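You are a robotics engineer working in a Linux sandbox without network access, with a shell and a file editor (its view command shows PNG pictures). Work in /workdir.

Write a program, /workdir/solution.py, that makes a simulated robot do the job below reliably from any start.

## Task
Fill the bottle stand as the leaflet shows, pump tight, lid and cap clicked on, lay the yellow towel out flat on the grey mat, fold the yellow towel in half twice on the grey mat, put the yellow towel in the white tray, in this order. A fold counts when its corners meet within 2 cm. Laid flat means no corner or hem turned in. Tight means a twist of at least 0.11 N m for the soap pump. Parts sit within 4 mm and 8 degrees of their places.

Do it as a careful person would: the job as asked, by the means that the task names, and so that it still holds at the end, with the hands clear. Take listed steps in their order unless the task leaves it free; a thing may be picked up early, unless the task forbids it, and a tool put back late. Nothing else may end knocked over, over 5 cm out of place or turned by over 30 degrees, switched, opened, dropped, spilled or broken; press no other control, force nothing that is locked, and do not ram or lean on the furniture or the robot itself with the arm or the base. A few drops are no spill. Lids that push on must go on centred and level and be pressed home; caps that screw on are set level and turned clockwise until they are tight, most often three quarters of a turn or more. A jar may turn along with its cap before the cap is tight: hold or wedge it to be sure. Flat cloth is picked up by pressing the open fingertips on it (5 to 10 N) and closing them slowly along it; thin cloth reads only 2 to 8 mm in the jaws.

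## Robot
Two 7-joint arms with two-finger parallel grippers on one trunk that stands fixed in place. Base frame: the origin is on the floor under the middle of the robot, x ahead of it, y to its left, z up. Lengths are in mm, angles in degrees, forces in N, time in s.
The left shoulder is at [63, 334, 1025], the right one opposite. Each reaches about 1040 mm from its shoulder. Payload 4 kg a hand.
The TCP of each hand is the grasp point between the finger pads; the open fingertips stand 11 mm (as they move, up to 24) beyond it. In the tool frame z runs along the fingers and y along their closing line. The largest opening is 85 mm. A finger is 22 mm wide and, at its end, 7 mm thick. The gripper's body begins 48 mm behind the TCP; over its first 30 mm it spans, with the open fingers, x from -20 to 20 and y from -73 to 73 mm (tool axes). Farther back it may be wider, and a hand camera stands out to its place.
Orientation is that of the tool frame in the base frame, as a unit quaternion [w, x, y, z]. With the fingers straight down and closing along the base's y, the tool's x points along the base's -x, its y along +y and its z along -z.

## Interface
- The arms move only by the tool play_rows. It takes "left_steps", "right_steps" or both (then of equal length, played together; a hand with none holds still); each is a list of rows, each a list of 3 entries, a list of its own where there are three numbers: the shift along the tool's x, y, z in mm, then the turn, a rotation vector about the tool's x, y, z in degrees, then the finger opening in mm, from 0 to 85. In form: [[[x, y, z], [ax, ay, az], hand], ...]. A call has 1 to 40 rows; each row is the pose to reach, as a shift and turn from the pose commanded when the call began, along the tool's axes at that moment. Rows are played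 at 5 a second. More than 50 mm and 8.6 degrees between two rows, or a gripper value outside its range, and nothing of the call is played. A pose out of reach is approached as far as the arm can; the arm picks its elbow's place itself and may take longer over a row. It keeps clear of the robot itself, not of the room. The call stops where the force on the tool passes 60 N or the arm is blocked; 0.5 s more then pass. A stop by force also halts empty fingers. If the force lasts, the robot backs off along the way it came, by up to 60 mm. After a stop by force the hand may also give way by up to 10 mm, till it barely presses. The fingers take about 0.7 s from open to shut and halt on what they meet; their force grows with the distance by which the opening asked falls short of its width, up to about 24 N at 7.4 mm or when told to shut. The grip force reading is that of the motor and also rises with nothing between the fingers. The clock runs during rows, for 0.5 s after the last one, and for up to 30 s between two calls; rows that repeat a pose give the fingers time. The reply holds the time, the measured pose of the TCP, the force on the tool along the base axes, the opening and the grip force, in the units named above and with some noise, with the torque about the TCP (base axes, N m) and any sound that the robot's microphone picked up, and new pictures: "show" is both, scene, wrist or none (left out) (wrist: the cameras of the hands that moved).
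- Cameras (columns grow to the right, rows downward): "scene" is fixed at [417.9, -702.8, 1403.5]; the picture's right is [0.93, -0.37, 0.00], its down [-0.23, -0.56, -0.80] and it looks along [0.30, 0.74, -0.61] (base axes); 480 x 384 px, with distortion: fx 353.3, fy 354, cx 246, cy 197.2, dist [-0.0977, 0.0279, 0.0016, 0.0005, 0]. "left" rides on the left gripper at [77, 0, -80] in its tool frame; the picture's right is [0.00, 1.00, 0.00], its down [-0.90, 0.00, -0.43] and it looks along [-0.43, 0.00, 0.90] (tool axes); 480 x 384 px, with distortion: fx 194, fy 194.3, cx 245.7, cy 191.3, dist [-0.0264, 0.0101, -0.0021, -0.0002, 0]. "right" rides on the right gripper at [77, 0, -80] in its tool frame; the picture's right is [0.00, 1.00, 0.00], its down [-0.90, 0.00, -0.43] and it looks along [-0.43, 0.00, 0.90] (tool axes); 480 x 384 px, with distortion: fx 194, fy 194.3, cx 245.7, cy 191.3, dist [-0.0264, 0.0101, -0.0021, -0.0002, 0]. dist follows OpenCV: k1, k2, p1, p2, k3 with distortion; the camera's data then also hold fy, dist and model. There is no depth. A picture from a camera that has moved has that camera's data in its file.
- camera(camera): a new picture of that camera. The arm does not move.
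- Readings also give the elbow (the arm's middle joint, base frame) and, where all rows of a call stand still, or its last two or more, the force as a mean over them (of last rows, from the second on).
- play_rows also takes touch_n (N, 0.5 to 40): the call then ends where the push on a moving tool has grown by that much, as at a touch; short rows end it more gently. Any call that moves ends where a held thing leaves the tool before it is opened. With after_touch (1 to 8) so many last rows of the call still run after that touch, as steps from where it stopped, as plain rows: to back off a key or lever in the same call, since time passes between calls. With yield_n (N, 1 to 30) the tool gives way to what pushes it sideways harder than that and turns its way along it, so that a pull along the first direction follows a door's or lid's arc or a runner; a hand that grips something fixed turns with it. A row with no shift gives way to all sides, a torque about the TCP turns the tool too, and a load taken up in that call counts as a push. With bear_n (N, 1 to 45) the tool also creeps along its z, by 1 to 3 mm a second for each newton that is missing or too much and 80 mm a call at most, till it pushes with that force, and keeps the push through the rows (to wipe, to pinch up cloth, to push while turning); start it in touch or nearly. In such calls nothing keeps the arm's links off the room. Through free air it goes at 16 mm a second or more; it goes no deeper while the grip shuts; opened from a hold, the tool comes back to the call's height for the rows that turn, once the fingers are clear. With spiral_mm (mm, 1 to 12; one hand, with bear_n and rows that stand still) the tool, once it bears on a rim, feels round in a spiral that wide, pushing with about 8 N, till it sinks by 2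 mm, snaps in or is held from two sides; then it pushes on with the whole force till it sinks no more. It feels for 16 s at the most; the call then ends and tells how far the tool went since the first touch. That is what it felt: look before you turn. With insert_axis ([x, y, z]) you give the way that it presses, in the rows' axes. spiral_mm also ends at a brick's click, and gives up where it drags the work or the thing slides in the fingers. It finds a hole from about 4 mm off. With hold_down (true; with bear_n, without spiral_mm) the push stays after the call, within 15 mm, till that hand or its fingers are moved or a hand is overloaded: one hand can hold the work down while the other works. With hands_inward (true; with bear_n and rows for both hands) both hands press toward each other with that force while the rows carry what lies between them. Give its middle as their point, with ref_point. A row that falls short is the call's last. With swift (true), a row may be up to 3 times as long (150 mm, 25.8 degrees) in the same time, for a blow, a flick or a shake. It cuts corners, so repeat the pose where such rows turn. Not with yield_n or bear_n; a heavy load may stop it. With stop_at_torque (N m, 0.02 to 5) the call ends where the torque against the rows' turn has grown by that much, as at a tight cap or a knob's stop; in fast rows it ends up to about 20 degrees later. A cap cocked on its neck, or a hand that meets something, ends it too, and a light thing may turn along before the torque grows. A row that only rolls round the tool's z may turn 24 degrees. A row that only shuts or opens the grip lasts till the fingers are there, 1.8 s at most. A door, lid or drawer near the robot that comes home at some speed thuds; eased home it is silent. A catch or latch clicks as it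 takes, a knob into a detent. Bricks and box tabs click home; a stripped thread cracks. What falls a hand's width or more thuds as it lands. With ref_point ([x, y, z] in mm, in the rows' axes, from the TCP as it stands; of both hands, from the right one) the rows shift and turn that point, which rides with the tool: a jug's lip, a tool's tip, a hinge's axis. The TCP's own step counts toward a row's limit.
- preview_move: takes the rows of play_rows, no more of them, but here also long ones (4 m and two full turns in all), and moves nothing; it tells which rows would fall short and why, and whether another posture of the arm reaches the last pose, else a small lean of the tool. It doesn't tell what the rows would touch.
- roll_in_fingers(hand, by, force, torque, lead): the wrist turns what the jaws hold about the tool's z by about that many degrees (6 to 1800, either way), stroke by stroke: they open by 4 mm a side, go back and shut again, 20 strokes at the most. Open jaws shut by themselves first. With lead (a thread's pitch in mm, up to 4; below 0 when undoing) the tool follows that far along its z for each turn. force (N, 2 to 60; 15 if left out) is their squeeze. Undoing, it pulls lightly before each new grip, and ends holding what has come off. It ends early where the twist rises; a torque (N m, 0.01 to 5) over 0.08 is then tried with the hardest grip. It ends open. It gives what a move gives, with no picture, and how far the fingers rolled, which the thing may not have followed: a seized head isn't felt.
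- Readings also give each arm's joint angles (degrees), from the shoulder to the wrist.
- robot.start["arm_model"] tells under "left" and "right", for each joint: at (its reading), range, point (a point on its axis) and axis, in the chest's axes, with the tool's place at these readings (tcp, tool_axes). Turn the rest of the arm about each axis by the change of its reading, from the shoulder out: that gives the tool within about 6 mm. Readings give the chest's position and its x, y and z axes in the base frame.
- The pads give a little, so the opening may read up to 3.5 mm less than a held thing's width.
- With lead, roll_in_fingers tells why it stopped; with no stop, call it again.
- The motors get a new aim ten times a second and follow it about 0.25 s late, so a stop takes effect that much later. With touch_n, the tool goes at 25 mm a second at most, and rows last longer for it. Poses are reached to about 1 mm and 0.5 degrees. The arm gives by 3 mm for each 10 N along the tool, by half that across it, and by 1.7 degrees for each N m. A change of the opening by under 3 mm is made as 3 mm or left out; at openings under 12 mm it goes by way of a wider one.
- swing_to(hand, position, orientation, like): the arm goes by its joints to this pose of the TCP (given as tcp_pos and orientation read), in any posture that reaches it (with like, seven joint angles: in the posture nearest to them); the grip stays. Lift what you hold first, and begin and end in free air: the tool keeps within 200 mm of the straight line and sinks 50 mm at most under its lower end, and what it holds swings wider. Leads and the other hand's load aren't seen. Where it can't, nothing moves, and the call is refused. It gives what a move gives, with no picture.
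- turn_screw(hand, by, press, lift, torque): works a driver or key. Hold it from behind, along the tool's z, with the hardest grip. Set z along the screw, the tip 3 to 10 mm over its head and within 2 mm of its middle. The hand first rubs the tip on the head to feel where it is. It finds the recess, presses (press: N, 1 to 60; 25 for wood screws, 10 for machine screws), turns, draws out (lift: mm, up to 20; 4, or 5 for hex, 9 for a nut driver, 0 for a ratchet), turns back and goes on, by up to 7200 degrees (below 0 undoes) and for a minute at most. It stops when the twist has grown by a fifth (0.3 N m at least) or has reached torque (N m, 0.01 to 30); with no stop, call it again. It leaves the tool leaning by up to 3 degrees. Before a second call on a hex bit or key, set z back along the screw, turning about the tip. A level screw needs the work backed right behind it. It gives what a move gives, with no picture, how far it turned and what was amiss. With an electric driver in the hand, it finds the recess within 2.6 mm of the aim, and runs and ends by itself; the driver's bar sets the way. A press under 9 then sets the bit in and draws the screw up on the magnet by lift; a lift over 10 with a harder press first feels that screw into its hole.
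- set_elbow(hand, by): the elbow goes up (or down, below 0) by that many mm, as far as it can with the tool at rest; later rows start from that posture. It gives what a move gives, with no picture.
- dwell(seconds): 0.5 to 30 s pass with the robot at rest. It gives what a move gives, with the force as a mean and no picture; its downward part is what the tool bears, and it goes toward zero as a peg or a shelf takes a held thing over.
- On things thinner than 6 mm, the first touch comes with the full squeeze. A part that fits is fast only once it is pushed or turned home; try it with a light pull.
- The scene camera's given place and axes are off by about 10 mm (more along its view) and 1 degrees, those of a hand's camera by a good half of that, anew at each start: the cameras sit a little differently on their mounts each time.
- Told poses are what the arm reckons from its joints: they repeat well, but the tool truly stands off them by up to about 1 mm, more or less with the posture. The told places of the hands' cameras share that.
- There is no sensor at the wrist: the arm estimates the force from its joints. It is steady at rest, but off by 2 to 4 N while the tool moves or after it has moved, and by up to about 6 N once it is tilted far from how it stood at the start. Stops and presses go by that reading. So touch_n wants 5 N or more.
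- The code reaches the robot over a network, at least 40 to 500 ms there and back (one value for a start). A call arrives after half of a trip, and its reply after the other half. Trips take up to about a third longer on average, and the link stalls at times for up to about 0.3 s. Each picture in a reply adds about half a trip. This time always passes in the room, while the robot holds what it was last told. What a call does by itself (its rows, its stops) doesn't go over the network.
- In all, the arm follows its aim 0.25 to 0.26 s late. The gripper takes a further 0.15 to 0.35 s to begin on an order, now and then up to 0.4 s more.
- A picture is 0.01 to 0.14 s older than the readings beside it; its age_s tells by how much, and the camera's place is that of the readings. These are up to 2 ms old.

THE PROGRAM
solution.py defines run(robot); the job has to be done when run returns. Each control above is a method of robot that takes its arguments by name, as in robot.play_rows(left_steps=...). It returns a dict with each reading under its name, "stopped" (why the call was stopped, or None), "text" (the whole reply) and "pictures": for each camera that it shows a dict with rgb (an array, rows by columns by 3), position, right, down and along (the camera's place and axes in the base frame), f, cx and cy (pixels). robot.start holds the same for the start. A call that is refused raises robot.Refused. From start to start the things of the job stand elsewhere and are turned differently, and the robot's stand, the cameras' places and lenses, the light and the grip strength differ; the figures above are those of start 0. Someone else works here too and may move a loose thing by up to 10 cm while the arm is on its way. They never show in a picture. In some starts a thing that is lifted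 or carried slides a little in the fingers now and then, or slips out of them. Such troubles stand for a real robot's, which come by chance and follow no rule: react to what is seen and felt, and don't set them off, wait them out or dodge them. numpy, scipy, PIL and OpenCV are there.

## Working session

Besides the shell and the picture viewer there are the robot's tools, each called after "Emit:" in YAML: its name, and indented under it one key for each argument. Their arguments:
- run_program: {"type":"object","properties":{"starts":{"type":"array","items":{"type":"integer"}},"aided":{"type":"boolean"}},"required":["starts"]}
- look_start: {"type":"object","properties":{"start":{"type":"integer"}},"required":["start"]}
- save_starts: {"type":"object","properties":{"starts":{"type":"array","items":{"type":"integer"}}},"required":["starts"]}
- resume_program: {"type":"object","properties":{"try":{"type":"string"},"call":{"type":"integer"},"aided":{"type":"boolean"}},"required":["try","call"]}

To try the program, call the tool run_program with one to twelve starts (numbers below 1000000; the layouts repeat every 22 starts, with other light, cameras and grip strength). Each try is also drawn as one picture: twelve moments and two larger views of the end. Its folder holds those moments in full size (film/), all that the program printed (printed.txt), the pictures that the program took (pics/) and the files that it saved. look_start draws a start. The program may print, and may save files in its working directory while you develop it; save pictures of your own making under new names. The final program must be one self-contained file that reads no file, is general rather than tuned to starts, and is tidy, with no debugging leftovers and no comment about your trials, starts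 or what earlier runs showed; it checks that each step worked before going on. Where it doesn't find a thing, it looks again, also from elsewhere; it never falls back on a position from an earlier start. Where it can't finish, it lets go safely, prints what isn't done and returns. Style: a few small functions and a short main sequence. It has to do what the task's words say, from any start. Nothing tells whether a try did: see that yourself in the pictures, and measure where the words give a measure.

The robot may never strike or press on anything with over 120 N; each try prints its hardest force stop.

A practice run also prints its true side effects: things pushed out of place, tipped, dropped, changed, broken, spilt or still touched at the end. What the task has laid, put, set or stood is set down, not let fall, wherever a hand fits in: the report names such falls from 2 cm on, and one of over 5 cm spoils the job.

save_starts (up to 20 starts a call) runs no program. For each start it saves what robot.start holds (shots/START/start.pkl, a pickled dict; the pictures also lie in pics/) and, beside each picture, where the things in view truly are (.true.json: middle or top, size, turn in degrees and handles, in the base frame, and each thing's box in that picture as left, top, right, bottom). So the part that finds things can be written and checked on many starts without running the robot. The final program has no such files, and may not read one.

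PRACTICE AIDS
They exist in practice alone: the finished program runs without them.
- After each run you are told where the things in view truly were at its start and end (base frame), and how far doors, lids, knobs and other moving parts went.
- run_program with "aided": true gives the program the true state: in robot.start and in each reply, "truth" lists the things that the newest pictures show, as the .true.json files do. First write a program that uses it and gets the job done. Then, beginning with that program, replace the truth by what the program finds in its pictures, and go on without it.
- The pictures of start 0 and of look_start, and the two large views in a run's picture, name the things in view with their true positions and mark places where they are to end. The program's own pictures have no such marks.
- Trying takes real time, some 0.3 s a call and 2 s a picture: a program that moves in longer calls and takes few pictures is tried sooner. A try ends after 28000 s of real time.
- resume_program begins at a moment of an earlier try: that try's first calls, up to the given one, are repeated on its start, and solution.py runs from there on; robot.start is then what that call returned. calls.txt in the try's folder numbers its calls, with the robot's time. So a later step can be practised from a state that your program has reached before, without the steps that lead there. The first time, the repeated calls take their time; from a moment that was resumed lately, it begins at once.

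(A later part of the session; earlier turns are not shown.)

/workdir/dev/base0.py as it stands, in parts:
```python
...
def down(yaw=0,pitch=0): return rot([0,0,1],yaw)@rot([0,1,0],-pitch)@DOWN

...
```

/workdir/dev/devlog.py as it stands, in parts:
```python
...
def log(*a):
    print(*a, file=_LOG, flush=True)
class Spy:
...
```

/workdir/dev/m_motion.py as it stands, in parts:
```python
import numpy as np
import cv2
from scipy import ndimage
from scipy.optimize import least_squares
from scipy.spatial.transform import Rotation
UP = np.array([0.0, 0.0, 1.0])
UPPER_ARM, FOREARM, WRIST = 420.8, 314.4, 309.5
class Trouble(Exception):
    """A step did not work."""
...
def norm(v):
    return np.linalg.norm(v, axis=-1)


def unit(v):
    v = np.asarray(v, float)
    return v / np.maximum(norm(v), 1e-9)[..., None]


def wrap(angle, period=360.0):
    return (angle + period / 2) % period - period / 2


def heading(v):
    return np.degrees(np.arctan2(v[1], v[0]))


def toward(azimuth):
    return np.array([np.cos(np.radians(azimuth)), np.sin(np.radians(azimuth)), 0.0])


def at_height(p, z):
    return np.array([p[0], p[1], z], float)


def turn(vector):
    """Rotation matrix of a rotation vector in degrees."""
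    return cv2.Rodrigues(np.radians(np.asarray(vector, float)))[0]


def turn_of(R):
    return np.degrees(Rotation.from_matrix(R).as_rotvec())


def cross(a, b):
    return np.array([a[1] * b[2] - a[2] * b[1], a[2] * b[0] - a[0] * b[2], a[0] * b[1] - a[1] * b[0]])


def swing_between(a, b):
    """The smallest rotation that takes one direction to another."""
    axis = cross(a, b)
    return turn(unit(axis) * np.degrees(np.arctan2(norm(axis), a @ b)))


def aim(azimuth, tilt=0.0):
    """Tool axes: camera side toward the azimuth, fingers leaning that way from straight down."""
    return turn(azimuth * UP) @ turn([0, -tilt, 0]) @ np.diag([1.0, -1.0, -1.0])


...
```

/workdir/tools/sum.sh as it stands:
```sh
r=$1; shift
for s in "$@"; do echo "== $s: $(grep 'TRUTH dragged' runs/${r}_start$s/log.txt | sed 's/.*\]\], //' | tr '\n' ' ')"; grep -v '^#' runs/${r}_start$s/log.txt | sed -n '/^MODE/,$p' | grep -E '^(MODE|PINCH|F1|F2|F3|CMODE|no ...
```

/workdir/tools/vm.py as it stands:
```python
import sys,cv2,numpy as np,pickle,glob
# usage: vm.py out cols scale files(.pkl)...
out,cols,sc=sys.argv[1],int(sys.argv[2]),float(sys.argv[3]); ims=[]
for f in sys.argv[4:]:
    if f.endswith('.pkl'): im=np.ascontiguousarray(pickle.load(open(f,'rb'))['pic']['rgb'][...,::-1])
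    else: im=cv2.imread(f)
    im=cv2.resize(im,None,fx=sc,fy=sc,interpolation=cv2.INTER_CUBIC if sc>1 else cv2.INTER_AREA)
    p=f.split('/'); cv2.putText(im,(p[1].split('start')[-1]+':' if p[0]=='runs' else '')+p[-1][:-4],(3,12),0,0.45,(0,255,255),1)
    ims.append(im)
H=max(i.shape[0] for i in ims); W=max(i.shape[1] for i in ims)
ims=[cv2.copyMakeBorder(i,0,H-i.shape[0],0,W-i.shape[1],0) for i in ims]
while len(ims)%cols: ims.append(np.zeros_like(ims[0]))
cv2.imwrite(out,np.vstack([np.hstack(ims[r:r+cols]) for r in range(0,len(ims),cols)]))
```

View /workdir/viz/a.png

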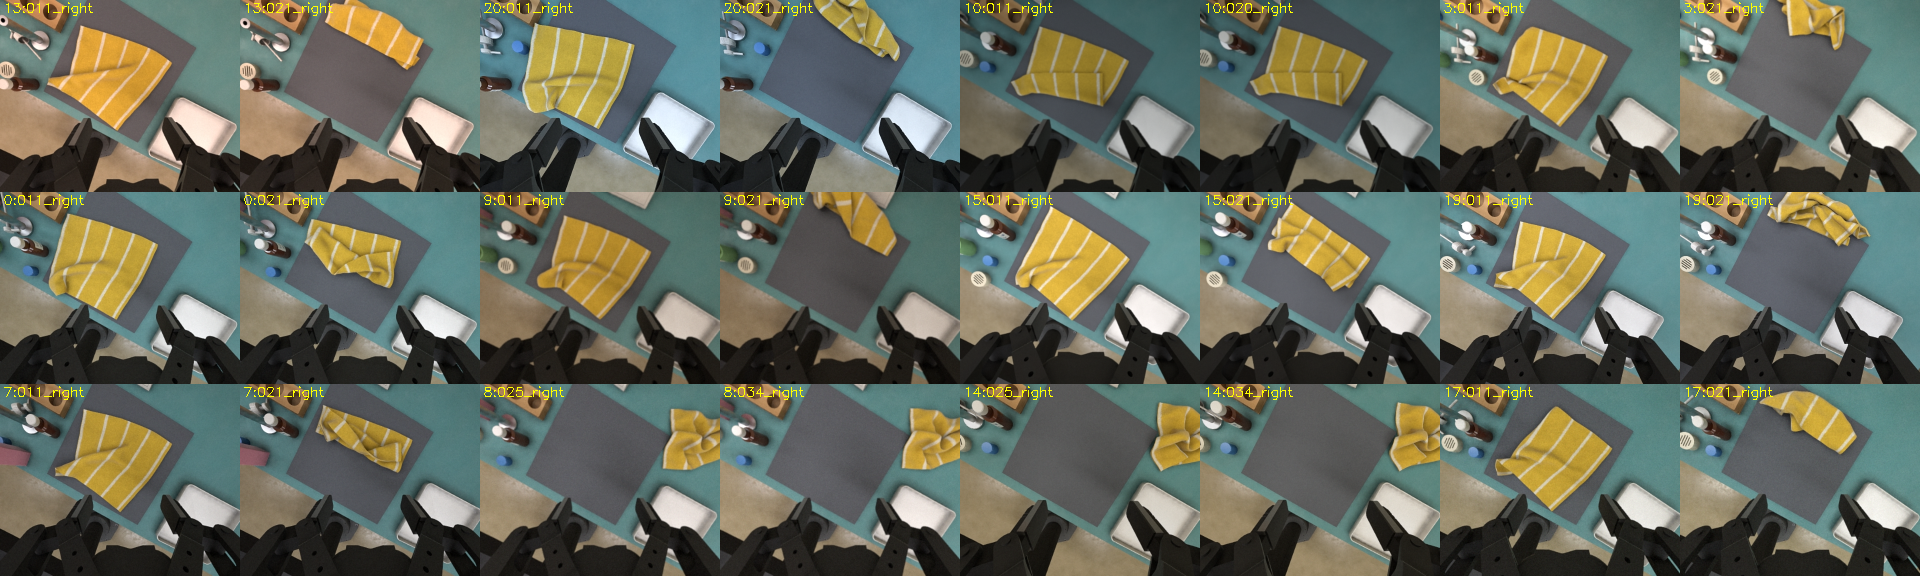

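```bash
cd /workdir; sed -n '14,26p' runs/012_start13/log.txt | cut -c1-420; echo; sed -n '3,9p' runs/012_start8/log.txt | cut -c1-330; for s in 20 0 9 15 19 7; do grep -m1 STOP runs/012_start$s/log.txt | sed 's/ F=[^|]*|/|/' | cut -c1-330; done
```

```text
#12 t=38.7 rt=104 play_rows {'swift': True} | l n=7 p=[567.6, 253.1, 815.0] w=44.0 gf=0.0 F=[0.4, -1.5, -0.1] Tz=0.03 q=[-4, 44, -20, 90, 19, 48, 72] | r n=7 p=[542.2, 4.2, 810.7] w=44.0 gf=0.1 F=[2.1, 1.8, -1.9] Tz=0.04 q=[32, 51, -5, 72, 4, 58, 47] 
#13 t=40.0 rt=108 play_rows {} | l n=3 p=[567.8, 252.6, 773.2] w=44.0 gf=0.1 F=[0.0, 0.0, 4.1] Tz=-0.08 q=[-3, 48, -19, 92, 20, 43, 71] | r n=3 p=[541.6, 4.8, 769.5] w=44.0 gf=0.2 F=[-1.8, 1.1, 3.7] Tz=0.11 q=[33, 54, -3, 74, 3, 53, 48] 
#14 t=42.7 rt=125 play_rows {'bear_n': 8, 'insert_axis': [0.0, 0.0, 1.0]} | l n=10 p=[589.3, 250.7, 773.5] w=7.3 gf=17.6 F=[-2.5, -0.9, 8.9] Tz=-0.18 q=[-3, 50, -19, 87, 20, 46, 72] 
#15 t=45.4 rt=146 play_rows {'bear_n': 8, 'insert_axis': [-0.0, -0.0, 1.0]} | r n=10 p=[564.1, 4.2, 770.9] w=4.3 gf=21.4 F=[-1.4, 2.7, 9.1] Tz=0.15 q=[31, 56, -4, 69, 3, 55, 49] 
#16 t=46.3 rt=153 play_rows {} | l n=1 p=[588.5, 251.2, 783.9] w=4.1 gf=9.7 F=[0.3, -1.2, -1.0] Tz=-0.04 q=[-3, 49, -20, 86, 20, 48, 72] | r n=1 p=[564.3, 2.5, 781.3] w=4.3 gf=22.4 F=[1.5, 1.7, 0.8] Tz=0.12 q=[31, 55, -4, 69, 3, 57, 49] 
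PINCH {'left': 4.1, 'right': 4.3}
#17 t=52.1 rt=198 play_rows {} | l n=33 p=[843.2, 213.2, 1055.0] w=3.2 gf=22.0 F=[0.5, 0.8, -1.5] Tz=-0.03 q=[5, 49, -16, 41, 23, 60, 71] | r n=33 p=[828.0, -35.2, 1041.3] w=4.3 gf=21.7 F=[3.0, 1.3, -1.8] Tz=-0.05 q=[26, 66, 31, 1, -17, 85, 67]  right hand out of reach, approached as far as the arm can: row 14 (row 14: joint 4 at its end (1 is at the shoulder); short by 20.0 mm and 3.0 degrees)
#18 t=53.6 rt=209 play_rows {} | l n=1 p=[843.1, 213.7, 1061.1] w=24.0 gf=0.0 F=[1.9, 0.7, -1.3] Tz=0.02 q=[6, 48, -16, 41, 23, 60, 71] | r n=1 p=[826.8, -36.4, 1047.2] w=24.3 gf=0.0 F=[1.2, 1.6, -0.8] Tz=-0.07 q=[26, 66, 30, 1, -17, 85, 67] 
#19 t=55.8 rt=212 play_rows {} | l n=4 p=[814.8, 212.8, 1131.2] w=24.0 gf=0.1 F=[0.4, 1.9, 0.6] Tz=-0.09 q=[6, 44, -17, 36, 22, 69, 73] | r n=4 p=[799.5, -36.5, 1099.8] w=24.3 gf=0.0 F=[1.7, 0.6, -0.2] Tz=-0.07 q=[27, 61, 33, 2, -20, 89, 67]  right hand out of reach, approached as far as the arm can: row 4 (row 4: joint 4 at its end (1 is at the shoulder); short by 18.0 mm and 0.0 degrees)
#20 t=59.1 rt=216 play_rows {'swift': True} | l n=7 p=[481.9, 430.1, 997.1] w=85.3 gf=0.0 F=[0.9, -0.5, 1.1] Tz=0.21 q=[-18, 13, -3, 102, -2, 55, 16] | r n=7 p=[640.6, 19.4, 980.2] w=84.8 gf=0.1 F=[2.5, 0.3, -0.3] Tz=0.15 q=[49, 42, 38, 66, -31, 60, 17] 
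#21 t=None rt=218 camera {'camera': 'right'} 
TRUTH dragged ([[813, -56, 765], [823, -69, 747], [813, 217, 747], [799, 255, 747]], 0.32, 786.0)
#22 t=63.0 rt=224 play_rows {'swift': True} | l n=6 p=[701.3, 303.6, 874.7] w=44.0 gf=0.1 F=[0.2, 0.7, 2.9] Tz=0.09 q=[-4, 52, -14, 59, 12, 67, 49] | r n=6 p=[752.4, -17.9, 876.7] w=44.8 gf=0.0 F=[0.2, 0.8, -0.7] Tz=0.11 q=[25, 75, 30, 6, -31, 92, 47]  right hand out of reach, approached as far as the arm can: row 4 (row 4: joint 4 at its end (1 is at the shoulder); short by 11.0 mm and 3.0 degrees)

no ease right [ 858.9 -178.6  747. ] -0.6086326751333673
#3 t=18.7 rt=23 play_rows {'swift': True} | r n=8 p=[835.9, -185.8, 814.9] w=44.4 gf=0.0 F=[0.2, -2.1, 0.8] Tz=-0.11 q=[-6, 86, 12, 11, -62, 83, -87] 
#4 t=20.1 rt=27 play_rows {} | r n=3 p=[836.9, -185.8, 773.0] w=44.4 gf=0.1 F=[-0.1, -1.5, 1.1] Tz=0.14 q=[-6, 92, 11, 5, -62, 82, -88] 
#5 t=22.2 rt=41 play_rows {'bear_n': 8, 'insert_axis': [0.77, 0.0, 0.64]} | r n=10 p=[838.4, -186.3, 766.5] w=35.6 gf=0.2 F=[-0.1, -0.9, 4.1] Tz=0.07 q=[-7, 94, 11, 1, -62, 83, -89]  right hand out of reach, approached as far as the arm can: row 4 (row 4: joint 4 at its end (1 is at the shoulder); short by 2.0 mm and 0.0 degrees
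#6 t=23.6 rt=56 play_rows {} | r n=3 p=[838.6, -186.5, 804.7] w=0.0 gf=22.5 F=[-0.2, -2.7, 1.3] Tz=-0.06 q=[-6, 89, 17, 6, -68, 84, -89] 
PINCH {'right': 0.0}
#7 t=25.2 rt=59 play_rows {} | r n=1 p=[838.5, -186.0, 805.0] w=44.0 gf=0.1 F=[0.1, -2.5, 1.6] Tz=0.02 q=[-6, 89, 17, 6, -68, 84, -89] 
#57 t=127.4 rt=365 play_rows {'swift': True} | l n=1 p=[928.9, 222.3, 771.8] w=44.4 gf=0.0 F=[-0.3, -2.0, 2.0] Tz=0.27 q=[3, 79, 0, 24, -14, 47, -1] STOP stopped in row 1 (left hand): the arm was blocked (hand on something outside); the commanded pose is now the measured one stops so far: 1 stopped in row 1 (left hand): the arm 
```

```bash
cd /workdir; sed -n '3,11p' runs/012_start13/log.txt | cut -c1-260; echo; sed -n '3,11p' runs/011_start13/log.txt | cut -c1-260; cat shots/13/pics/000_right.json | tr -d ' \n'
```

```text
#3 t=19.2 rt=23 play_rows {'swift': True} | r n=9 p=[808.5, -98.8, 817.0] w=44.0 gf=0.1 F=[1.4, 2.0, 1.3] Tz=0.1 q=[17, 70, 24, 32, -40, 68, -124] 
#4 t=20.5 rt=26 play_rows {} | r n=3 p=[808.4, -98.1, 775.6] w=44.0 gf=0.0 F=[1.5, 2.6, -0.3] Tz=0.14 q=[17, 73, 23, 34, -40, 64, -122] 
#5 t=23.2 rt=40 play_rows {'bear_n': 8, 'insert_axis': [0.34, -0.0, 0.94]} | r n=10 p=[827.8, -110.4, 769.2] w=6.5 gf=6.0 F=[-0.5, 0.9, 5.4] Tz=0.17 q=[15, 77, 23, 25, -40, 68, -124] 
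#6 t=24.5 rt=47 play_rows {} | r n=3 p=[827.5, -110.5, 803.7] w=6.5 gf=6.8 F=[0.1, 2.0, 0.5] Tz=0.13 q=[14, 75, 24, 22, -39, 72, -126] 
PINCH {'right': 6.5}
#7 t=30.0 rt=80 play_rows {} | r n=24 p=[576.1, 212.4, 777.1] w=5.9 gf=5.6 F=[2.7, 1.6, 0.0] Tz=-0.01 q=[47, 72, 5, 31, -6, 69, 0] 
#8 t=31.5 rt=87 play_rows {} | r n=1 p=[576.0, 212.2, 777.0] w=30.0 gf=0.0 F=[2.6, 0.8, -0.8] Tz=0.01 q=[47, 72, 5, 31, -6, 69, 0] 
#9 t=33.0 rt=93 play_rows {} | r n=4 p=[558.0, 230.8, 847.2] w=30.0 gf=0.0 F=[0.5, 2.6, -1.2] Tz=0.07 q=[49, 69, 5, 24, -5, 78, -2] 
#10 t=35.5 rt=97 play_rows {'swift': True} | l n=4 p=[479.6, 430.3, 999.6] w=85.3 gf=0.2 F=[-1.2, 0.6, 0.4] Tz=-0.05 q=[-14, 13, 3, 102, -4, 56, 18] | r n=4 p=[640.4, 21.6, 974.6] w=85.3 gf=0.1 F=[1.6, 1.6, 0.8] Tz=0.03 q=[36, 40, 9, 65, -8, 56, 4] 

#3 t=18.5 rt=22 play_rows {'swift': True} | r n=6 p=[820.9, -107.0, 806.5] w=48.3 gf=0.0 F=[-0.4, 1.5, -0.7] Tz=-0.07 q=[16, 71, -1, 29, 2, 64, 0] 
#4 t=19.8 rt=24 play_rows {} | r n=3 p=[820.8, -107.3, 770.9] w=48.3 gf=0.2 F=[3.2, 2.8, 0.3] Tz=0.09 q=[16, 73, -1, 31, 2, 60, 0] 
#5 t=22.7 rt=37 play_rows {'bear_n': 8, 'insert_axis': [-0.28, -0.0, 0.96]} | r n=5 p=[822.3, -106.4, 772.4] w=4.3 gf=21.4 F=[-0.1, 1.6, 9.5] Tz=0.12 q=[16, 73, -2, 31, 2, 60, 0] 
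#6 t=23.9 rt=45 play_rows {} | r n=2 p=[820.7, -107.7, 795.0] w=4.3 gf=22.2 F=[0.9, 2.5, 0.1] Tz=0.02 q=[16, 72, -1, 29, 2, 63, 0] 
PINCH {'right': 4.3}
#7 t=28.1 rt=70 play_rows {} | r n=17 p=[575.8, 205.7, 776.4] w=4.1 gf=22.0 F=[1.5, 1.5, 3.4] Tz=0.07 q=[50, 62, 3, 58, 6, 42, -22] 
#8 t=29.4 rt=77 play_rows {} | r n=1 p=[574.9, 205.0, 774.9] w=44.3 gf=0.1 F=[0.8, 0.7, 0.7] Tz=0.2 q=[50, 62, 3, 58, 6, 41, -22] 
#9 t=30.9 rt=80 play_rows {} | r n=4 p=[561.8, 196.7, 887.4] w=44.0 gf=0.1 F=[1.9, 1.6, 0.4] Tz=0.06 q=[50, 52, 2, 58, 5, 52, -22] 
#10 t=32.7 rt=82 play_rows {'swift': True} | l n=3 p=[479.6, 429.8, 1000.3] w=85.3 gf=0.0 F=[0.3, -1.6, 0.0] Tz=0.03 q=[-16, 12, 0, 102, -4, 55, 17] | r n=3 p=[640.9, 19.2, 973.8] w=85.3 gf=0.1 F=[1.8, 0.9, 0.8] Tz=0.17 q=[30, 40, -2, 65, 2, 55, -3] 
{"position":[449.8,-135.8,1094.0],"right":[-0.0006,1.0,0.0025],"down":[0.902,-0.0006,0.4317],"along":[0.4317,0.0025,-0.902],"f":194.0,"cx":245.7,"cy":191.3,"fy":194.3,"dist":[-0.0264,0.0101,-0.0021,-0.0002,0],"model":"radial","age_s":0.037}
```

```bash
cd /workdir
python3 tools/vm.py viz/a.png 3 1.35 shots/13/pics/000_left.png shots/0/pics/000_left.png shots/4/pics/000_left.png shots/18/pics/000_scene.png shots/8/pics/000_left.png shots/5/pics/000_scene.png; ls runs/003_start18/pics runs/004_start1/pics | head -40
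```

```text
runs/003_start18/pics:
000_left.json
000_left.png
000_right.json
000_right.png
000_scene.json
000_scene.png

runs/004_start1/pics:
000_left.json
000_left.png
000_right.json
000_right.png
000_scene.json
000_scene.png
002_left.json
002_left.png
004_left.json
004_left.png
007_left.json
007_left.png
009_left.json
009_left.png
012_left.json
012_left.png
014_left.json
014_left.png
017_left.json
017_left.png
018_left.json
018_left.png
018_scene.json
018_scene.png
```

View /workdir/viz/a.png

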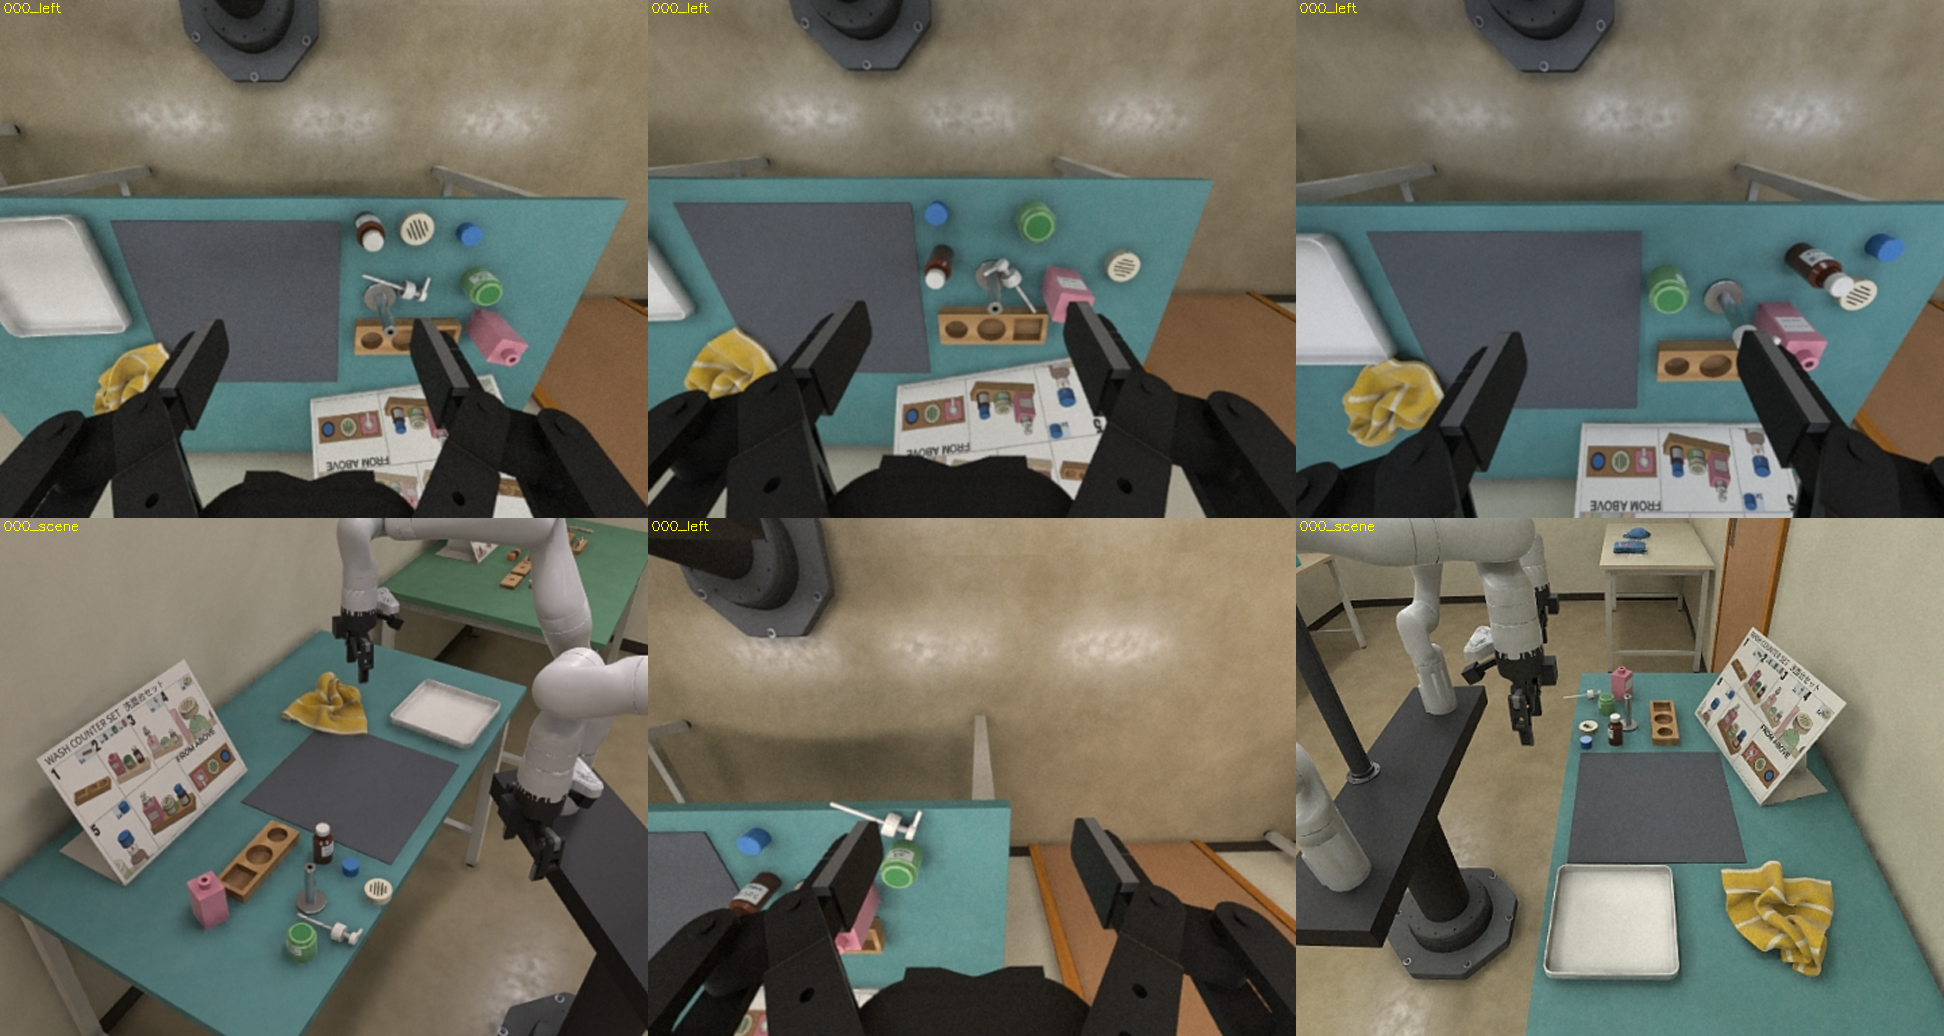

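```bash
cd /workdir; cat > dev/m_view.py <<'E'

# ---------------------------------------------------------------- pictures

class Frame:
    """Level axes on the table: ahead, to the left and up."""

    def __init__(self, origin, azimuth):
        self.origin, self.azimuth = np.array(origin, float), azimuth
        self.axes = turn(azimuth * UP)
        self.ahead, self.left = self.axes[:, 0], self.axes[:, 1]

    def at(self, ahead, left, up=0.0):
        return self.origin + np.stack(np.broadcast_arrays(ahead, left, up), -1) @ self.axes.T

    def local(self, points):
        return (np.asarray(points) - self.origin) @ self.axes

    def grid(self, reach, pitch):
        """Points of a square map: rows run ahead, columns to the left."""
        ticks = np.arange(-reach, reach + pitch / 2, pitch)
        return self.at(ticks[:, None], ticks[None, :])


class View:
    """A picture, with the place and lens of its camera."""

    def __init__(self, picture, on_hand):
        self.rgb = picture["rgb"].astype(np.float32)
        self.told = np.array(picture["position"], float), np.array([picture[k] for k in ("right", "down", "along")], float).T
        self.position, self.axes = self.told
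        self.focus = np.array([picture["f"], picture["fy"]])
        self.centre = np.array([picture["cx"], picture["cy"]])
        self.dist = np.array(picture["dist"], float)
        self.on_hand = on_hand

    def mounted(self, mount):
        """Corrects the camera's place by a shift and a turn in its own axes."""
        position, axes = self.told
        self.position, self.axes = position + axes @ mount[:3], axes @ turn(mount[3:6])
        return self

    def flat(self, points):
        local = (points - self.position) @ self.axes
        return np.clip(local[..., :2] / np.maximum(local[..., 2:], 1.0), -1.6, 1.6)

    def project(self, points):
        x, y = np.moveaxis(self.flat(points), -1, 0)
        k1, k2, p1, p2, k3 = self.dist
        r2 = x * x + y * y
        radial = 1 + r2 * (k1 + r2 * (k2 + r2 * k3))
        return self.centre + self.focus * np.stack([x * radial + 2 * p1 * x * y + p2 * (r2 + 2 * x * x),
                                                    y * radial + 2 * p2 * x * y + p1 * (r2 + 2 * y * y)], -1)

    def shows(self, points):
        """Which points lie in the picture and clear of the camera's own open fingers."""
        pixels = self.project(points)
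        inside = ((pixels > 1) & (pixels < np.array(self.rgb.shape[1::-1]) - 2)).all(-1)
        if not self.on_hand:
            return inside
        x, y = np.moveaxis(self.flat(points), -1, 0)
        return inside & (y < np.interp(abs(x), [0.2, 0.24, 0.55, 1.3], [0.75, 0.13, 0.13, 0.7]))

    def read(self, pixels):
        """Colours at pixel places."""
        return np.stack([ndimage.map_coordinates(self.rgb[..., c], [pixels[..., 1], pixels[..., 0]], order=1, mode="nearest")
                         for c in range(3)], -1)

    def colours(self, points):
        return self.read(self.project(points))

    def rays(self, pixels):
        flat = cv2.undistortPoints(((np.reshape(pixels, (-1, 1, 2)) - self.centre) / self.focus), np.eye(3), self.dist)[:, 0]
        return np.c_[flat, np.ones(len(flat))] @ self.axes.T

    def on_level(self, pixels, z):
        rays = self.rays(pixels)
        return self.position + rays * ((z - self.position[2]) / rays[:, 2])[:, None]
E
cat > dev/lib.py <<'E'
import glob, json, pickle, sys, os
def load(*mods):
    ns = {}
    exec(compile(''.join(open(f'/workdir/dev/{m}.py').read() for m in mods), 'sol', 'exec'), ns)
    ns['np'].set_printoptions(precision=1, suppress=True, linewidth=200)
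    return ns
def shot(n):
    s = pickle.load(open(f'/workdir/shots/{n}/start.pkl', 'rb'))
    T = {}
    for cam in ('scene', 'left', 'right'):
        for t in json.load(open(f'/workdir/shots/{n}/pics/000_{cam}.true.json'))['things']:
            T.setdefault(t['name'], {}).update(t)
    return s, T
E
cat > /tmp/c1.py <<'E'
import sys; sys.path.insert(0,'dev'); from lib import *
globals().update(load('m_motion','m_view'))
rows={}
for n in range(40):
    s,T=shot(n); m=T['grey mat']; F=Frame(m['top'],m['yaw']+90)
    if n<22 and n in(0,1,2,3,4,5,8,12,18,21): print(n,{k:(v.get('centre'),v.get('size'),v.get('yaw')) for k,v in T.items() if 'leaf' in k})
    for cam,p in s['pictures'].items():
        v=View(p,cam!='scene')
        for name,P in dict(mat=F.at(*np.meshgrid(np.linspace(-150,100,9),np.linspace(-150,150,9))),table=np.r_[F.at(np.linspace(-150,60,9),-208,-4),F.at(-210,np.linspace(-150,150,9),-4),F.at(215,np.linspace(-60,0,9),-4)]).items():
            ok=v.shows(P)
            if ok.mean()>.6: rows.setdefault((cam,name),[]).append(np.median(v.colours(P)[ok],0))
for k,a in rows.items():
    a=np.array(a); print(k,len(a),'G',np.percentile(a[:,1],[0,10,50,90,100]),'100*ln R/G',100*np.percentile(np.log(a[:,0]/a[:,1]),[0,10,50,90,100]),'ln B/G',100*np.percentile(np.log(a[:,2]/a[:,1]),[0,10,50,90,100]))
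print(list(T))
E
python3 /tmp/c1.py
```

```text
0 {}
1 {}
2 {}
3 {}
4 {}
5 {}
8 {}
12 {}
18 {}
21 {}
('scene', 'mat') 40 G [ 63.8  75.5  81.8 102.1 129.3] 100*ln R/G [-9.7 -6.4 -2.3  2.   6.4] ln B/G [-7.1  0.2  5.1  9.7 13.4]
('scene', 'table') 40 G [ 79.8  96.  118.7 144.6 168.5] 100*ln R/G [-42.9 -40.1 -34.8 -19.3   6.6] ln B/G [-13.4  -5.   -1.1   3.7   6.1]
('right', 'table') 40 G [ 97.1 121.2 131.7 146.2 176.4] 100*ln R/G [-48.3 -41.8 -38.7 -34.1 -26.7] ln B/G [-6.3 -4.6  0.6  3.7  9.2]
('left', 'mat') 15 G [ 79.7  81.4  87.9 107.8 108.8] 100*ln R/G [-6.6 -5.7 -3.7 -3.   5. ] ln B/G [-3.2  3.2  5.9  9.4 11. ]
('left', 'table') 21 G [ 98.1 113.8 138.  150.7 157.7] 100*ln R/G [-47.  -42.1 -37.6 -33.5 -25.2] ln B/G [-8.5 -2.5  0.1  4.5  8.6]
('right', 'mat') 16 G [ 65.6  84.4  89.6  95.5 114.2] 100*ln R/G [-8.6 -7.  -4.2 -0.5  9.9] ln B/G [-0.3  2.   7.  10.5 13.3]
['soap bottle', 'freshener jar', 'gargle bottle', 'soap pump', 'vented lid', 'dosing cap', 'yellow towel', 'grey mat', 'white tray', 'pump holder', 'bottle stand']
```

```bash
cd /workdir; cp dev/m_motion.py dev/old_motion.py; python3 - <<'E'
src=open('dev/old_motion.py').read()
head=src[:src.index('def aim(')]
head=head.replace("from scipy import ndimage\n","from scipy import ndimage\n")
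new=head+'''def level(v):
    """The direction of a vector seen from above."""
    return unit(at_height(v, 0))


def lean(azimuth, tilt):
    """The rotation that swings fingers from straight down toward the azimuth."""
    return turn(-tilt * toward(azimuth + 90))


def aim(azimuth, tilt=0.0):
    """Tool axes: camera side toward the azimuth, fingers leaning that way from straight down."""
    return lean(azimuth, tilt) @ turn(azimuth * UP) @ np.diag([1.0, -1.0, -1.0])


def blend(first, second, share):
    return first @ turn(turn_of(first.T @ second) * share)


def chain(corners, count):
    """Points spread along each leg of a broken line."""
    corners = np.asarray(corners, float)
    return np.concatenate([np.linspace(a, b, count) for a, b in zip(corners[:-1], corners[1:])])


# ---------------------------------------------------------------- arms

def tip_length(opening):
    """How far the fingertips stand beyond the TCP."""
    return np.sqrt(57.15 ** 2 - (opening / 2 - 5.5) ** 2) - 32.6


@lru_cache(None)
def hand_shape(opening):
    """Points on the outside of the gripper and its camera, in tool axes."""
    y, tip, shut = opening / 2, tip_length(opening), 1 - opening / 85
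    outer = chain([(11, y, tip), (11, y + 7, tip), (11, y + 13, tip - 37), (14, y + 33, tip - 48),
                   (14, 73 - 8 * shut, 24 * shut - 87), (20, 38, -95)], 5)
    inner = chain([(11, y, tip), (11, y, tip - 37), (19, y + 2, tip - 44), (19, 12, -48), (19, 0, -48)], 3)
    parts = [np.r_[outer, inner] * (x, side, 1) for x in (-1, 0, 1) for side in (-1, 1)]
    for x, y, z in (((-55, -30), (-18, 18), (-115, -78)), ((60, 97), (-20, 20), (-115, -80)),
                    ((35, 80), (-45, 45), (-160, -130))):
        parts.append(np.stack(np.meshgrid(*(np.linspace(*span, 3) for span in (x, y, z))), -1).reshape(-1, 3))
    parts += [np.array([radius * toward(a) + z * UP for a in range(0, 360, 30)])
              for radius, z in ((38, -78), (42, -120), (46, -170), (46, -220))]
    return np.concatenate(parts)


def hand_points(p, R, opening):
    return p + hand_shape(round(opening)) @ R.T


def room(points, posts):
    """The least gap between points and upright posts, given as rows of x, y, radius and top."""
    if not len(posts):
        return np.inf
    posts = np.asarray(posts, float)
    beside = norm(points[:, None, :2] - posts[:, :2]) - posts[:, 2]
    above = points[:, None, 2] - posts[:, 3]
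    return np.where((beside > 0) & (above > 0), np.hypot(beside, above), np.maximum(beside, above)).min()


class Hand:
    """One arm: the pose it was last told, what it reads and what it can reach."""

    def __init__(self, rig, name):
        self.rig, self.name = rig, name
        start = rig.reply
        model = start["arm_model"][name]
        self.shoulder = start["chest position"] + np.array(model["point"][1]) @ start["chest axes"]
        self.base_sign = np.sign(model["axis"][0][2])
        self.roll_sign = np.sign(np.dot(model["axis"][6], model["tool_axes"][2]))
        self.opening = min(85.0, self.read("width"))
        self.p, self.R = self.pose()
        self.mount = np.zeros(6)
        outward = 15 * np.sign(self.shoulder[1])
        self.rest = self.shoulder + 400 * toward(outward) + 10 * UP, aim(outward, 10)

    def read(self, what):
        return np.array(self.rig.reply[f"{self.name}_{what}"], float)

    def pose(self):
        return self.read("tcp_pos"), Rotation.from_quat(np.roll(self.read("orientation"), -1)).as_matrix()

    def bearing(self, point):
        return heading(point - self.shoulder)

    def posture(self, p, R):
        """Stretch, wrist bend, roll of the last joint, roll of forearm plus tool, and the elbow at its highest."""
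        wrist = p - WRIST * R[:, 2]
        stretch = norm(wrist - self.shoulder)
        line = (wrist - self.shoulder) / stretch
        along = min(UPPER_ARM, (stretch ** 2 + UPPER_ARM ** 2 - FOREARM ** 2) / (2 * stretch))
        side = unit([-line[1], line[0], 0])
        elbow = self.shoulder + along * line + np.sqrt(UPPER_ARM ** 2 - along ** 2) * unit(UP - line[2] * line)
        fore = unit(wrist - elbow)
        hinge = cross(fore, R[:, 2])
        hinge = hinge * np.sign(hinge @ side) + 0.15 * side
        carried = swing_between(fore, R[:, 2]) @ side
        last, whole = (np.degrees(np.arctan2(-v @ R[:, 0], -v @ R[:, 1])) for v in (hinge, carried))
        return stretch, np.degrees(np.arccos(np.clip(fore @ R[:, 2], -1, 1))), last, whole, elbow

    def ease(self, p, R):
        """Room to the nearest limit of the arm: 1 is comfortable, under 0 out of reach."""
        stretch, bend, last, whole, _ = self.posture(p, R)
        return min((731 - stretch) / 40, (stretch - 300) / 40, (114 - bend) / 15,
                   (170 - max(abs(last), abs(whole))) / 30, 1.0)

    def within_reach(self, p, R):
        """The axes, leant away from the shoulder as far as a stretched arm needs."""
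        for tilt in range(0, 60, 2):
            leant = lean(self.bearing(p), tilt) @ R
            if norm(p - WRIST * leant[:, 2] - self.shoulder) < 724:
                break
        return leant

    def spine(self, p, R):
        """Points along the middle of arm, gripper and camera."""
        elbow = self.posture(p, R)[4]
        return np.r_[chain([self.shoulder, elbow, p - WRIST * R[:, 2], p - 40 * R[:, 2]], 8), [p + R @ (60, 0, -110)]]

    def line(self, start, end):
        """The straight way between two poses, rolling the way round that the last joint allows, and its turn."""
        (p0, R0), (p1, R1) = start[:2], end[:2]
        tip = turn_of(swing_between(R0[:, 2], R1[:, 2]))
        roll = turn_of((turn(tip) @ R0).T @ R1)[2]

        def at(share):
            return p0 + (p1 - p0) * share, turn(tip * share) @ R0 @ turn(roll * share * UP)

        if abs(roll) + norm(tip) > 20:
            rolls = [self.posture(*at(share))[3] for share in np.linspace(0, 1, 9)]
            roll -= 360 * np.round(np.unwrap(rolls, period=360)[-1] / 360)
        return at, np.hypot(roll, norm(tip))


class Rig:
    """The robot, with its newest readings and moves in the base frame."""

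    def __init__(self, robot):
        self.robot, self.reply = robot, robot.start
        self.hands = self.left, self.right = Hand(self, "left"), Hand(self, "right")

    def other(self, hand):
        return self.right if hand is self.left else self.left

    def call(self, hand, control, **arguments):
        """Uses a control that moves one arm by itself."""
        self.reply = getattr(self.robot, control)(hand=hand.name, **arguments)
        hand.p, hand.R = hand.pose()

    def play(self, tracks, **options):
        """Plays {hand: [(place, axes, opening), ...]}; tells why it stopped, or None."""
        for first in range(0, len(next(iter(tracks.values()))), 40):
            rows = {h.name + "_steps": [[((p - h.p) @ h.R).tolist(), turn_of(h.R.T @ R).tolist(), float(g)]
                                        for p, R, g in track[first:first + 40]] for h, track in tracks.items()}
            self.reply = self.robot.play_rows(**rows, **options)
            stop = self.reply["stopped"] or ("out of reach" if "short by" in self.reply["text"] else None)
            for hand, track in tracks.items():
                hand.p, hand.R, hand.opening = track[first:first + 40][-1]
                if stop or "bear_n" in options:
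                    hand.p, hand.R = hand.pose()
            if stop:
                return stop
        return None

    def tracks(self, ways, step, swing):
        """Rows through {hand: [(place, axes, opening), ...]}; None keeps a value."""
        tracks = {hand: [(hand.p, hand.R, hand.opening)] for hand in ways}
        for goals in zip(*ways.values()):
            legs, count = {}, 1
            for hand, goal in zip(ways, goals):
                last = tracks[hand][-1]
                goal = [old if new is None else new for new, old in zip(goal, last)]
                at, turned = hand.line(last, goal)
                legs[hand] = at, goal[2]
                count = max(count, int(np.ceil(max(norm(goal[0] - last[0]) / step, turned / swing))))
            for hand, (at, opening) in legs.items():
                tracks[hand] += [(*at(k / count), opening) for k in range(1, count + 1)]
        return {hand: track[1:] for hand, track in tracks.items()}

    def follow(self, ways, step=40.0, swing=7.0, **options):
        """Moves through way points; any stop is trouble."""
        stop = self.play(self.tracks(ways, step, swing), **options)
        if stop:
            raise Trouble(f"a move stopped: {stop}")

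    def go(self, hand, p=None, R=None, opening=None, **options):
        self.follow({hand: [(p, R, opening)]}, **options)

    def travel(self, goals, height, step=75.0, swing=15.0):
        """Takes {hand: (place, axes, opening)} there through free air at a safe height, and lets the arms settle."""
        ways = {}
        for hand, (p, R, opening) in goals.items():
            rise, over = at_height(hand.p, max(hand.p[2], height)), at_height(p, max(p[2], height))
            ways[hand] = [(rise, hand.R, None), (over, R, opening), (p, R, None), (p, R, None)]
        tracks = self.tracks(ways, step, swing)
        tracks = {hand: [(p, hand.within_reach(p, R), g) for p, R, g in track[:-2]] + track[-2:]
                  for hand, track in tracks.items()}
        stop = self.play(tracks, swift=True)
        if stop:
            raise Trouble(f"a move stopped: {stop}")

    def swing(self, hand, p, R):
        """Goes to a pose by the joints, ending with the elbow up."""
        _, bend, last, _, elbow = hand.posture(p, R)
        upper, wrist = elbow - hand.shoulder, p - WRIST * R[:, 2]
        like = [hand.base_sign * heading(upper), np.degrees(np.arccos(unit(upper)[2])), 0,
                np.degrees(np.arccos(unit(upper) @ unit(wrist - elbow))), 0, bend, hand.roll_sign * last]
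        self.call(hand, "swing_to", position=np.asarray(p, float).tolist(), like=np.array(like).tolist(),
                  orientation=np.roll(Rotation.from_matrix(R).as_quat(), 1).tolist())
'''
new=new.replace("import numpy as np\nimport cv2\n","from functools import lru_cache\n\nimport cv2\nimport numpy as np\n")
open('dev/m_motion.py','w').write(new)
E
cat >> dev/m_view.py <<'E'


def tints(rgb):
    """Red and blue against green, as logarithms, and green itself."""
    red, green, blue = np.moveaxis(rgb + 4.0, -1, 0)
    return np.log(red / green), np.log(blue / green), green


def is_table(rgb):
    red, blue, green = tints(rgb)
    return (red < -0.19) & (abs(blue) < 0.17) & (green > 45)


def is_mat(rgb):
    red, blue, green = tints(rgb)
    return (abs(red) < 0.15) & (blue > -0.1) & (blue < 0.2) & (green > 45) & (green < 150)


def find_edges(view, points, tangents, reach, step_at):
    """Near each point of an outline, the pixel where step_at(inner colour, outer colour) is largest.

    The tangents run anticlockwise as the camera sees them.
    """
    pixels = view.project(points)
    along = unit(view.project(points + tangents) - pixels)
    outward = np.stack([-along[:, 1], along[:, 0]], -1)
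    offsets = np.arange(-reach - 1.5, reach + 1.75, 0.5)
    profile = sum(view.read(pixels[:, None] + offsets[:, None] * outward[:, None] + shift * along[:, None])
                  for shift in (-1, 0, 1)) / 3
    steps = step_at(profile[:, :-6], profile[:, 6:])
    best = np.clip(steps.argmax(1), 1, steps.shape[1] - 2)
    before, peak, after = (steps[np.arange(len(best)), best + k] for k in (-1, 0, 1))
    offset = offsets[best + 3] + 0.25 * (after - before) / np.maximum(2 * peak - before - after, 1e-6)
    good = (peak > 0) & (peak >= np.maximum(before, after)) & view.shows(points)
    return pixels + offset[:, None] * outward, outward, good


def fit_outline(views, outline, guess, spread, step_at, reaches):
    """Fits outline(values, view) -> (points, tangents) to edges; gives the values and the share of it that was seen."""
    values = guess = np.array(guess, float)
    for reach in reaches:
        found = [find_edges(view, *outline(values, view), reach, step_at) for view in views]

        def gaps(values):
            return np.concatenate([((view.project(points) - pixels) * outward).sum(1)[good] for view, points, (pixels, outward, good)
                                   in zip(views, [outline(values, view)[0] for view in views], found)])

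        values = least_squares(lambda v: np.r_[gaps(v), 0.5 * (v - guess) / spread], values,
                               loss="cauchy", f_scale=reach / 5, x_scale=spread).x
    return values, (abs(gaps(values)) < 0.8).sum() / max(1, sum(view.shows(outline(values, view)[0]).sum() for view in views))


def box_outline(frame, length, width, thickness, view, count=24):
    """The outline of a flat box whose top is centred on the frame: the foot of each side that the view sees, else its top."""
    points, tangents = [], []
    for (a, b), half, span in (((1, 0), length, width), ((0, 1), width, length), ((-1, 0), length, width), ((0, -1), width, length)):
        outward, along = frame.axes @ (a, b, 0), frame.axes @ (-b, a, 0)
        drop = thickness * np.clip((view.position - frame.origin) @ outward - half / 2, 0, 1)
        middle = frame.origin + outward * half / 2 - drop * UP
        points.append(middle + np.linspace(-0.45, 0.45, count)[:, None] * span * along)
        tangents.append(np.tile(along, (count, 1)))
    return np.concatenate(points), np.concatenate(tangents)


# ---------------------------------------------------------------- the mat and the cameras' mounts

MAT_SIZE, MAT_THICKNESS, MAT_HEIGHT = 380.0, 4.0, 744.0


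def spot_mat(views):
    """The mat's frame, roughly, or None."""
    pitch = 8.0
    grid = Frame((600, 0, MAT_HEIGHT), 0).grid(1100, pitch)
    grey = np.zeros(grid.shape[:2], np.float32)
    for view in views:
        colours = view.colours(grid)
        grey += view.shows(grid) * (1.0 * is_mat(colours) - is_table(colours))
    grey = np.clip(grey, -1, 1)
    window = Frame((0, 0, 0), 0).grid(40 * pitch, pitch)
    best = 0.9, None
    for azimuth in range(0, 90, 3):
        out = abs(Frame((0, 0, 0), azimuth).local(window)).max(-1) - MAT_SIZE / 2
        inside, border = out < 0, (out > 0) & (out < 32)
        score = cv2.filter2D(grey, -1, (inside / inside.sum() - border / border.sum()).astype(np.float32))
        if score.max() > best[0]:
            middle = grid[np.unravel_index(score.argmax(), score.shape)]
            best = score.max(), Frame(middle, heading(middle) + wrap(azimuth - heading(middle), 90))
    return best[1]


def mat_step(inner, outer):
    return (outer - inner) @ np.array([-0.5, 1.0, 0.5]) * (is_mat(inner) & is_table(outer))


def calibrate(views, mat, mat_spread):
    """The mat's frame and the error of the camera's mount that explain the mat's edges in all views."""
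    def outline(v, view):
        return box_outline(Frame(v[:3], v[3]), v[4], v[4], MAT_THICKNESS, view.mounted(v[5:]))

    values, seen = fit_outline(views, outline, [*mat.origin, mat.azimuth, MAT_SIZE, *np.zeros(6)],
                               np.array([*mat_spread, 0.5, 6, 6, 6, 0.6, 0.6, 0.6]), mat_step, (20, 8, 3, 2))
    return Frame(values[:3], values[3]), values[5:], seen


def sight(hand, target, distance, azimuth, tilt):
    """A pose whose camera sees the target clear of the fingers, as near to the wanted one as the arm reaches."""
    for extra in range(0, 45, 3):
        for share in (1.0, 0.8, 0.6):
            R = aim(hand.bearing(target) + share * wrap(azimuth - hand.bearing(target)), tilt + extra)
            p = target - R @ (77 - 0.05 * distance, 0, distance - 80)
            if hand.ease(p, R) > 0.2:
                return p, R
    raise Trouble("no pose to look from")
E
cat > /tmp/c2.py <<'E'
import sys,time; sys.path.insert(0,'dev'); from lib import *
globals().update(load('m_motion','m_view'))
out=[]
for n in range(40):
    s,T=shot(n); m=T['grey mat']; t=time.time()
    F=spot_mat([View(p,c!='scene') for c,p in s['pictures'].items()])
    out.append(f"{n}:{F and (F.origin[:2]-m['top'][:2]).astype(int).tolist()}{F and round(F.azimuth-m['yaw']-90)}")
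print(' '.join(out), time.time()-t)
print({k:{a:b for a,b in v.items() if a!='box'} for k,v in T.items() if k in('bottle stand','soap pump','pump holder','white tray')})
E
python3 /tmp/c2.py
```

```text
0:[1, -6]0 1:[9, 2]0 2:[1, 10]0 3:[-7, -6]0 4:[1, -6]0 5:[-15, -6]0 6:[1, -6]-3 7:[1, -6]-3 8:[1, -14]0 9:[1, 2]0 10:[9, 2]0 11:[1, 2]0 12:[-7, 2]0 13:[1, -6]0 14:[-7, 2]0 15:[1, 2]0 16:[-7, 2]0 17:[9, 2]0 18:[1, -11]0 19:[1, -6]0 20:[1, 2]0 21:[-7, -3]0 22:[1, 2]0 23:[-7, 2]0 24:[1, 2]0 25:[-7, 2]0 26:[-7, 2]0 27:[1, 2]0 28:[-7, -6]0 29:[1, -6]0 30:[9, 2]3 31:[-7, -14]0 32:[-7, 2]0 33:[-15, 2]0 34:[-15, 2]0 35:[-7, 10]0 36:[-7, 2]0 37:[1, 2]0 38:[1, -6]0 39:[9, 2]0 0.5873513221740723
{'soap pump': {'name': 'soap pump', 'centre': [640.0, 456.0, 752.0], 'size': [31.0, 50.0, 122.0], 'yaw': -109.0, 'tilt': 90, 'foot_top_z': [729.0, 775.0]}, 'white tray': {'name': 'white tray', 'top': [636.0, -281.0, 744.0], 'size': [230.0, 230.0, 25.0], 'yaw': -93.0, 'centre': [636.0, -281.0, 752.0], 'tilt': 0, 'foot_top_z': [740.0, 765.0]}, 'pump holder': {'name': 'pump holder', 'centre': [655.0, 410.0, 791.0], 'size': [59.0, 59.0, 102.0], 'yaw': -90.0, 'tilt': 0, 'foot_top_z': [740.0, 842.0]}, 'bottle stand': {'name': 'bottle stand', 'centre': [760.0, 413.0, 753.0], 'size': [202.0, 72.0, 26.0], 'yaw': -90.0, 'tilt': 0, 'foot_top_z': [740.0, 766.0]}}
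```

```bash
cd /workdir; cat > dev/x7.py <<'E'

def run(robot):
    robot = Spy(robot); rig = Rig(robot); L, R = rig.hands
    T = {}
    for t in robot.start['truth']: T.setdefault(t['name'], {}).update(t)
    mat = spot_mat([View(p, c != 'scene') for c, p in robot.start['pictures'].items()])
    for h in rig.hands: rig.swing(h, *h.rest)
    def look(h, target, dist, az, tilt, tag):
        try:
            rig.travel({h: (*sight(h, np.array(target, float), dist, az, tilt), 85)}, 930)
        except Trouble as e:
            log('TROUBLE', tag, e); return
        robot.camera(camera=h.name); log('PIC', robot.n, h.name, tag)
        for t in robot.truth: T.setdefault(t['name'], {}).update(t)
    near = min(rig.hands, key=lambda h: norm(h.shoulder - mat.at(0, 320)))
    for h in ([R] if near is R else [R, L]):
        b = h.bearing(mat.origin); corner = min((mat.at(-150, s * 150) for s in (1, -1)), key=lambda p: norm(p - h.shoulder))
        for k, (tg, d, az, tl) in enumerate([(mat.origin, 400, 0, 18), (mat.origin, 370, 45, 25), (mat.origin, 370, -45, 25), (corner, 270, -100, 5), (corner, 270, 0, 40), (corner, 270, 100, 5)]):
            look(h, tg, d, b + az, tl, f'cal{k}')
        if h is R:
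            look(h, mat.at(200, -270), 300, h.bearing(mat.at(200, -270)), 20, 'towel')
            look(h, mat.at(-80, -350), 300, h.bearing(mat.at(-80, -350)), 15, 'tray')
        if h is not near: rig.travel({h: (*h.rest, 85)}, 930)
    h = near; a = mat.azimuth
    for k, (u, v, d, az, tl) in enumerate([(-70, 380, 380, 0, 12), (-90, 380, 330, 55, 35), (-90, 380, 330, -55, 35), (-20, 400, 280, -90, 10), (-20, 360, 280, 90, 10), (45, 323, 260, 0, 12)]):
        look(h, mat.at(u, v), d, a + az, tl, f'sur{k}')
    for name in ('soap pump', 'soap bottle', 'freshener jar', 'gargle bottle', 'vented lid', 'dosing cap'):
        c = np.array(T[name]['centre']); top = 905 - c[2]
        look(h, c, top + 80, h.bearing(c), 3, name + ' top')
    # side views from over the mat / table edge
    for name in ('soap pump', 'soap bottle', 'freshener jar', 'gargle bottle'):
        c = np.array(T[name]['centre'])
        look(h, c, 290, h.bearing(c) + 35, 48, name + ' side')
    pickle.dump(T, open('T.pkl', 'wb'))
E
cat dev/m_motion.py dev/m_view.py dev/devlog.py dev/x7.py > solution.py; python3 -c "import ast;ast.parse(open('solution.py').read())"
```

```text
(no output)
```

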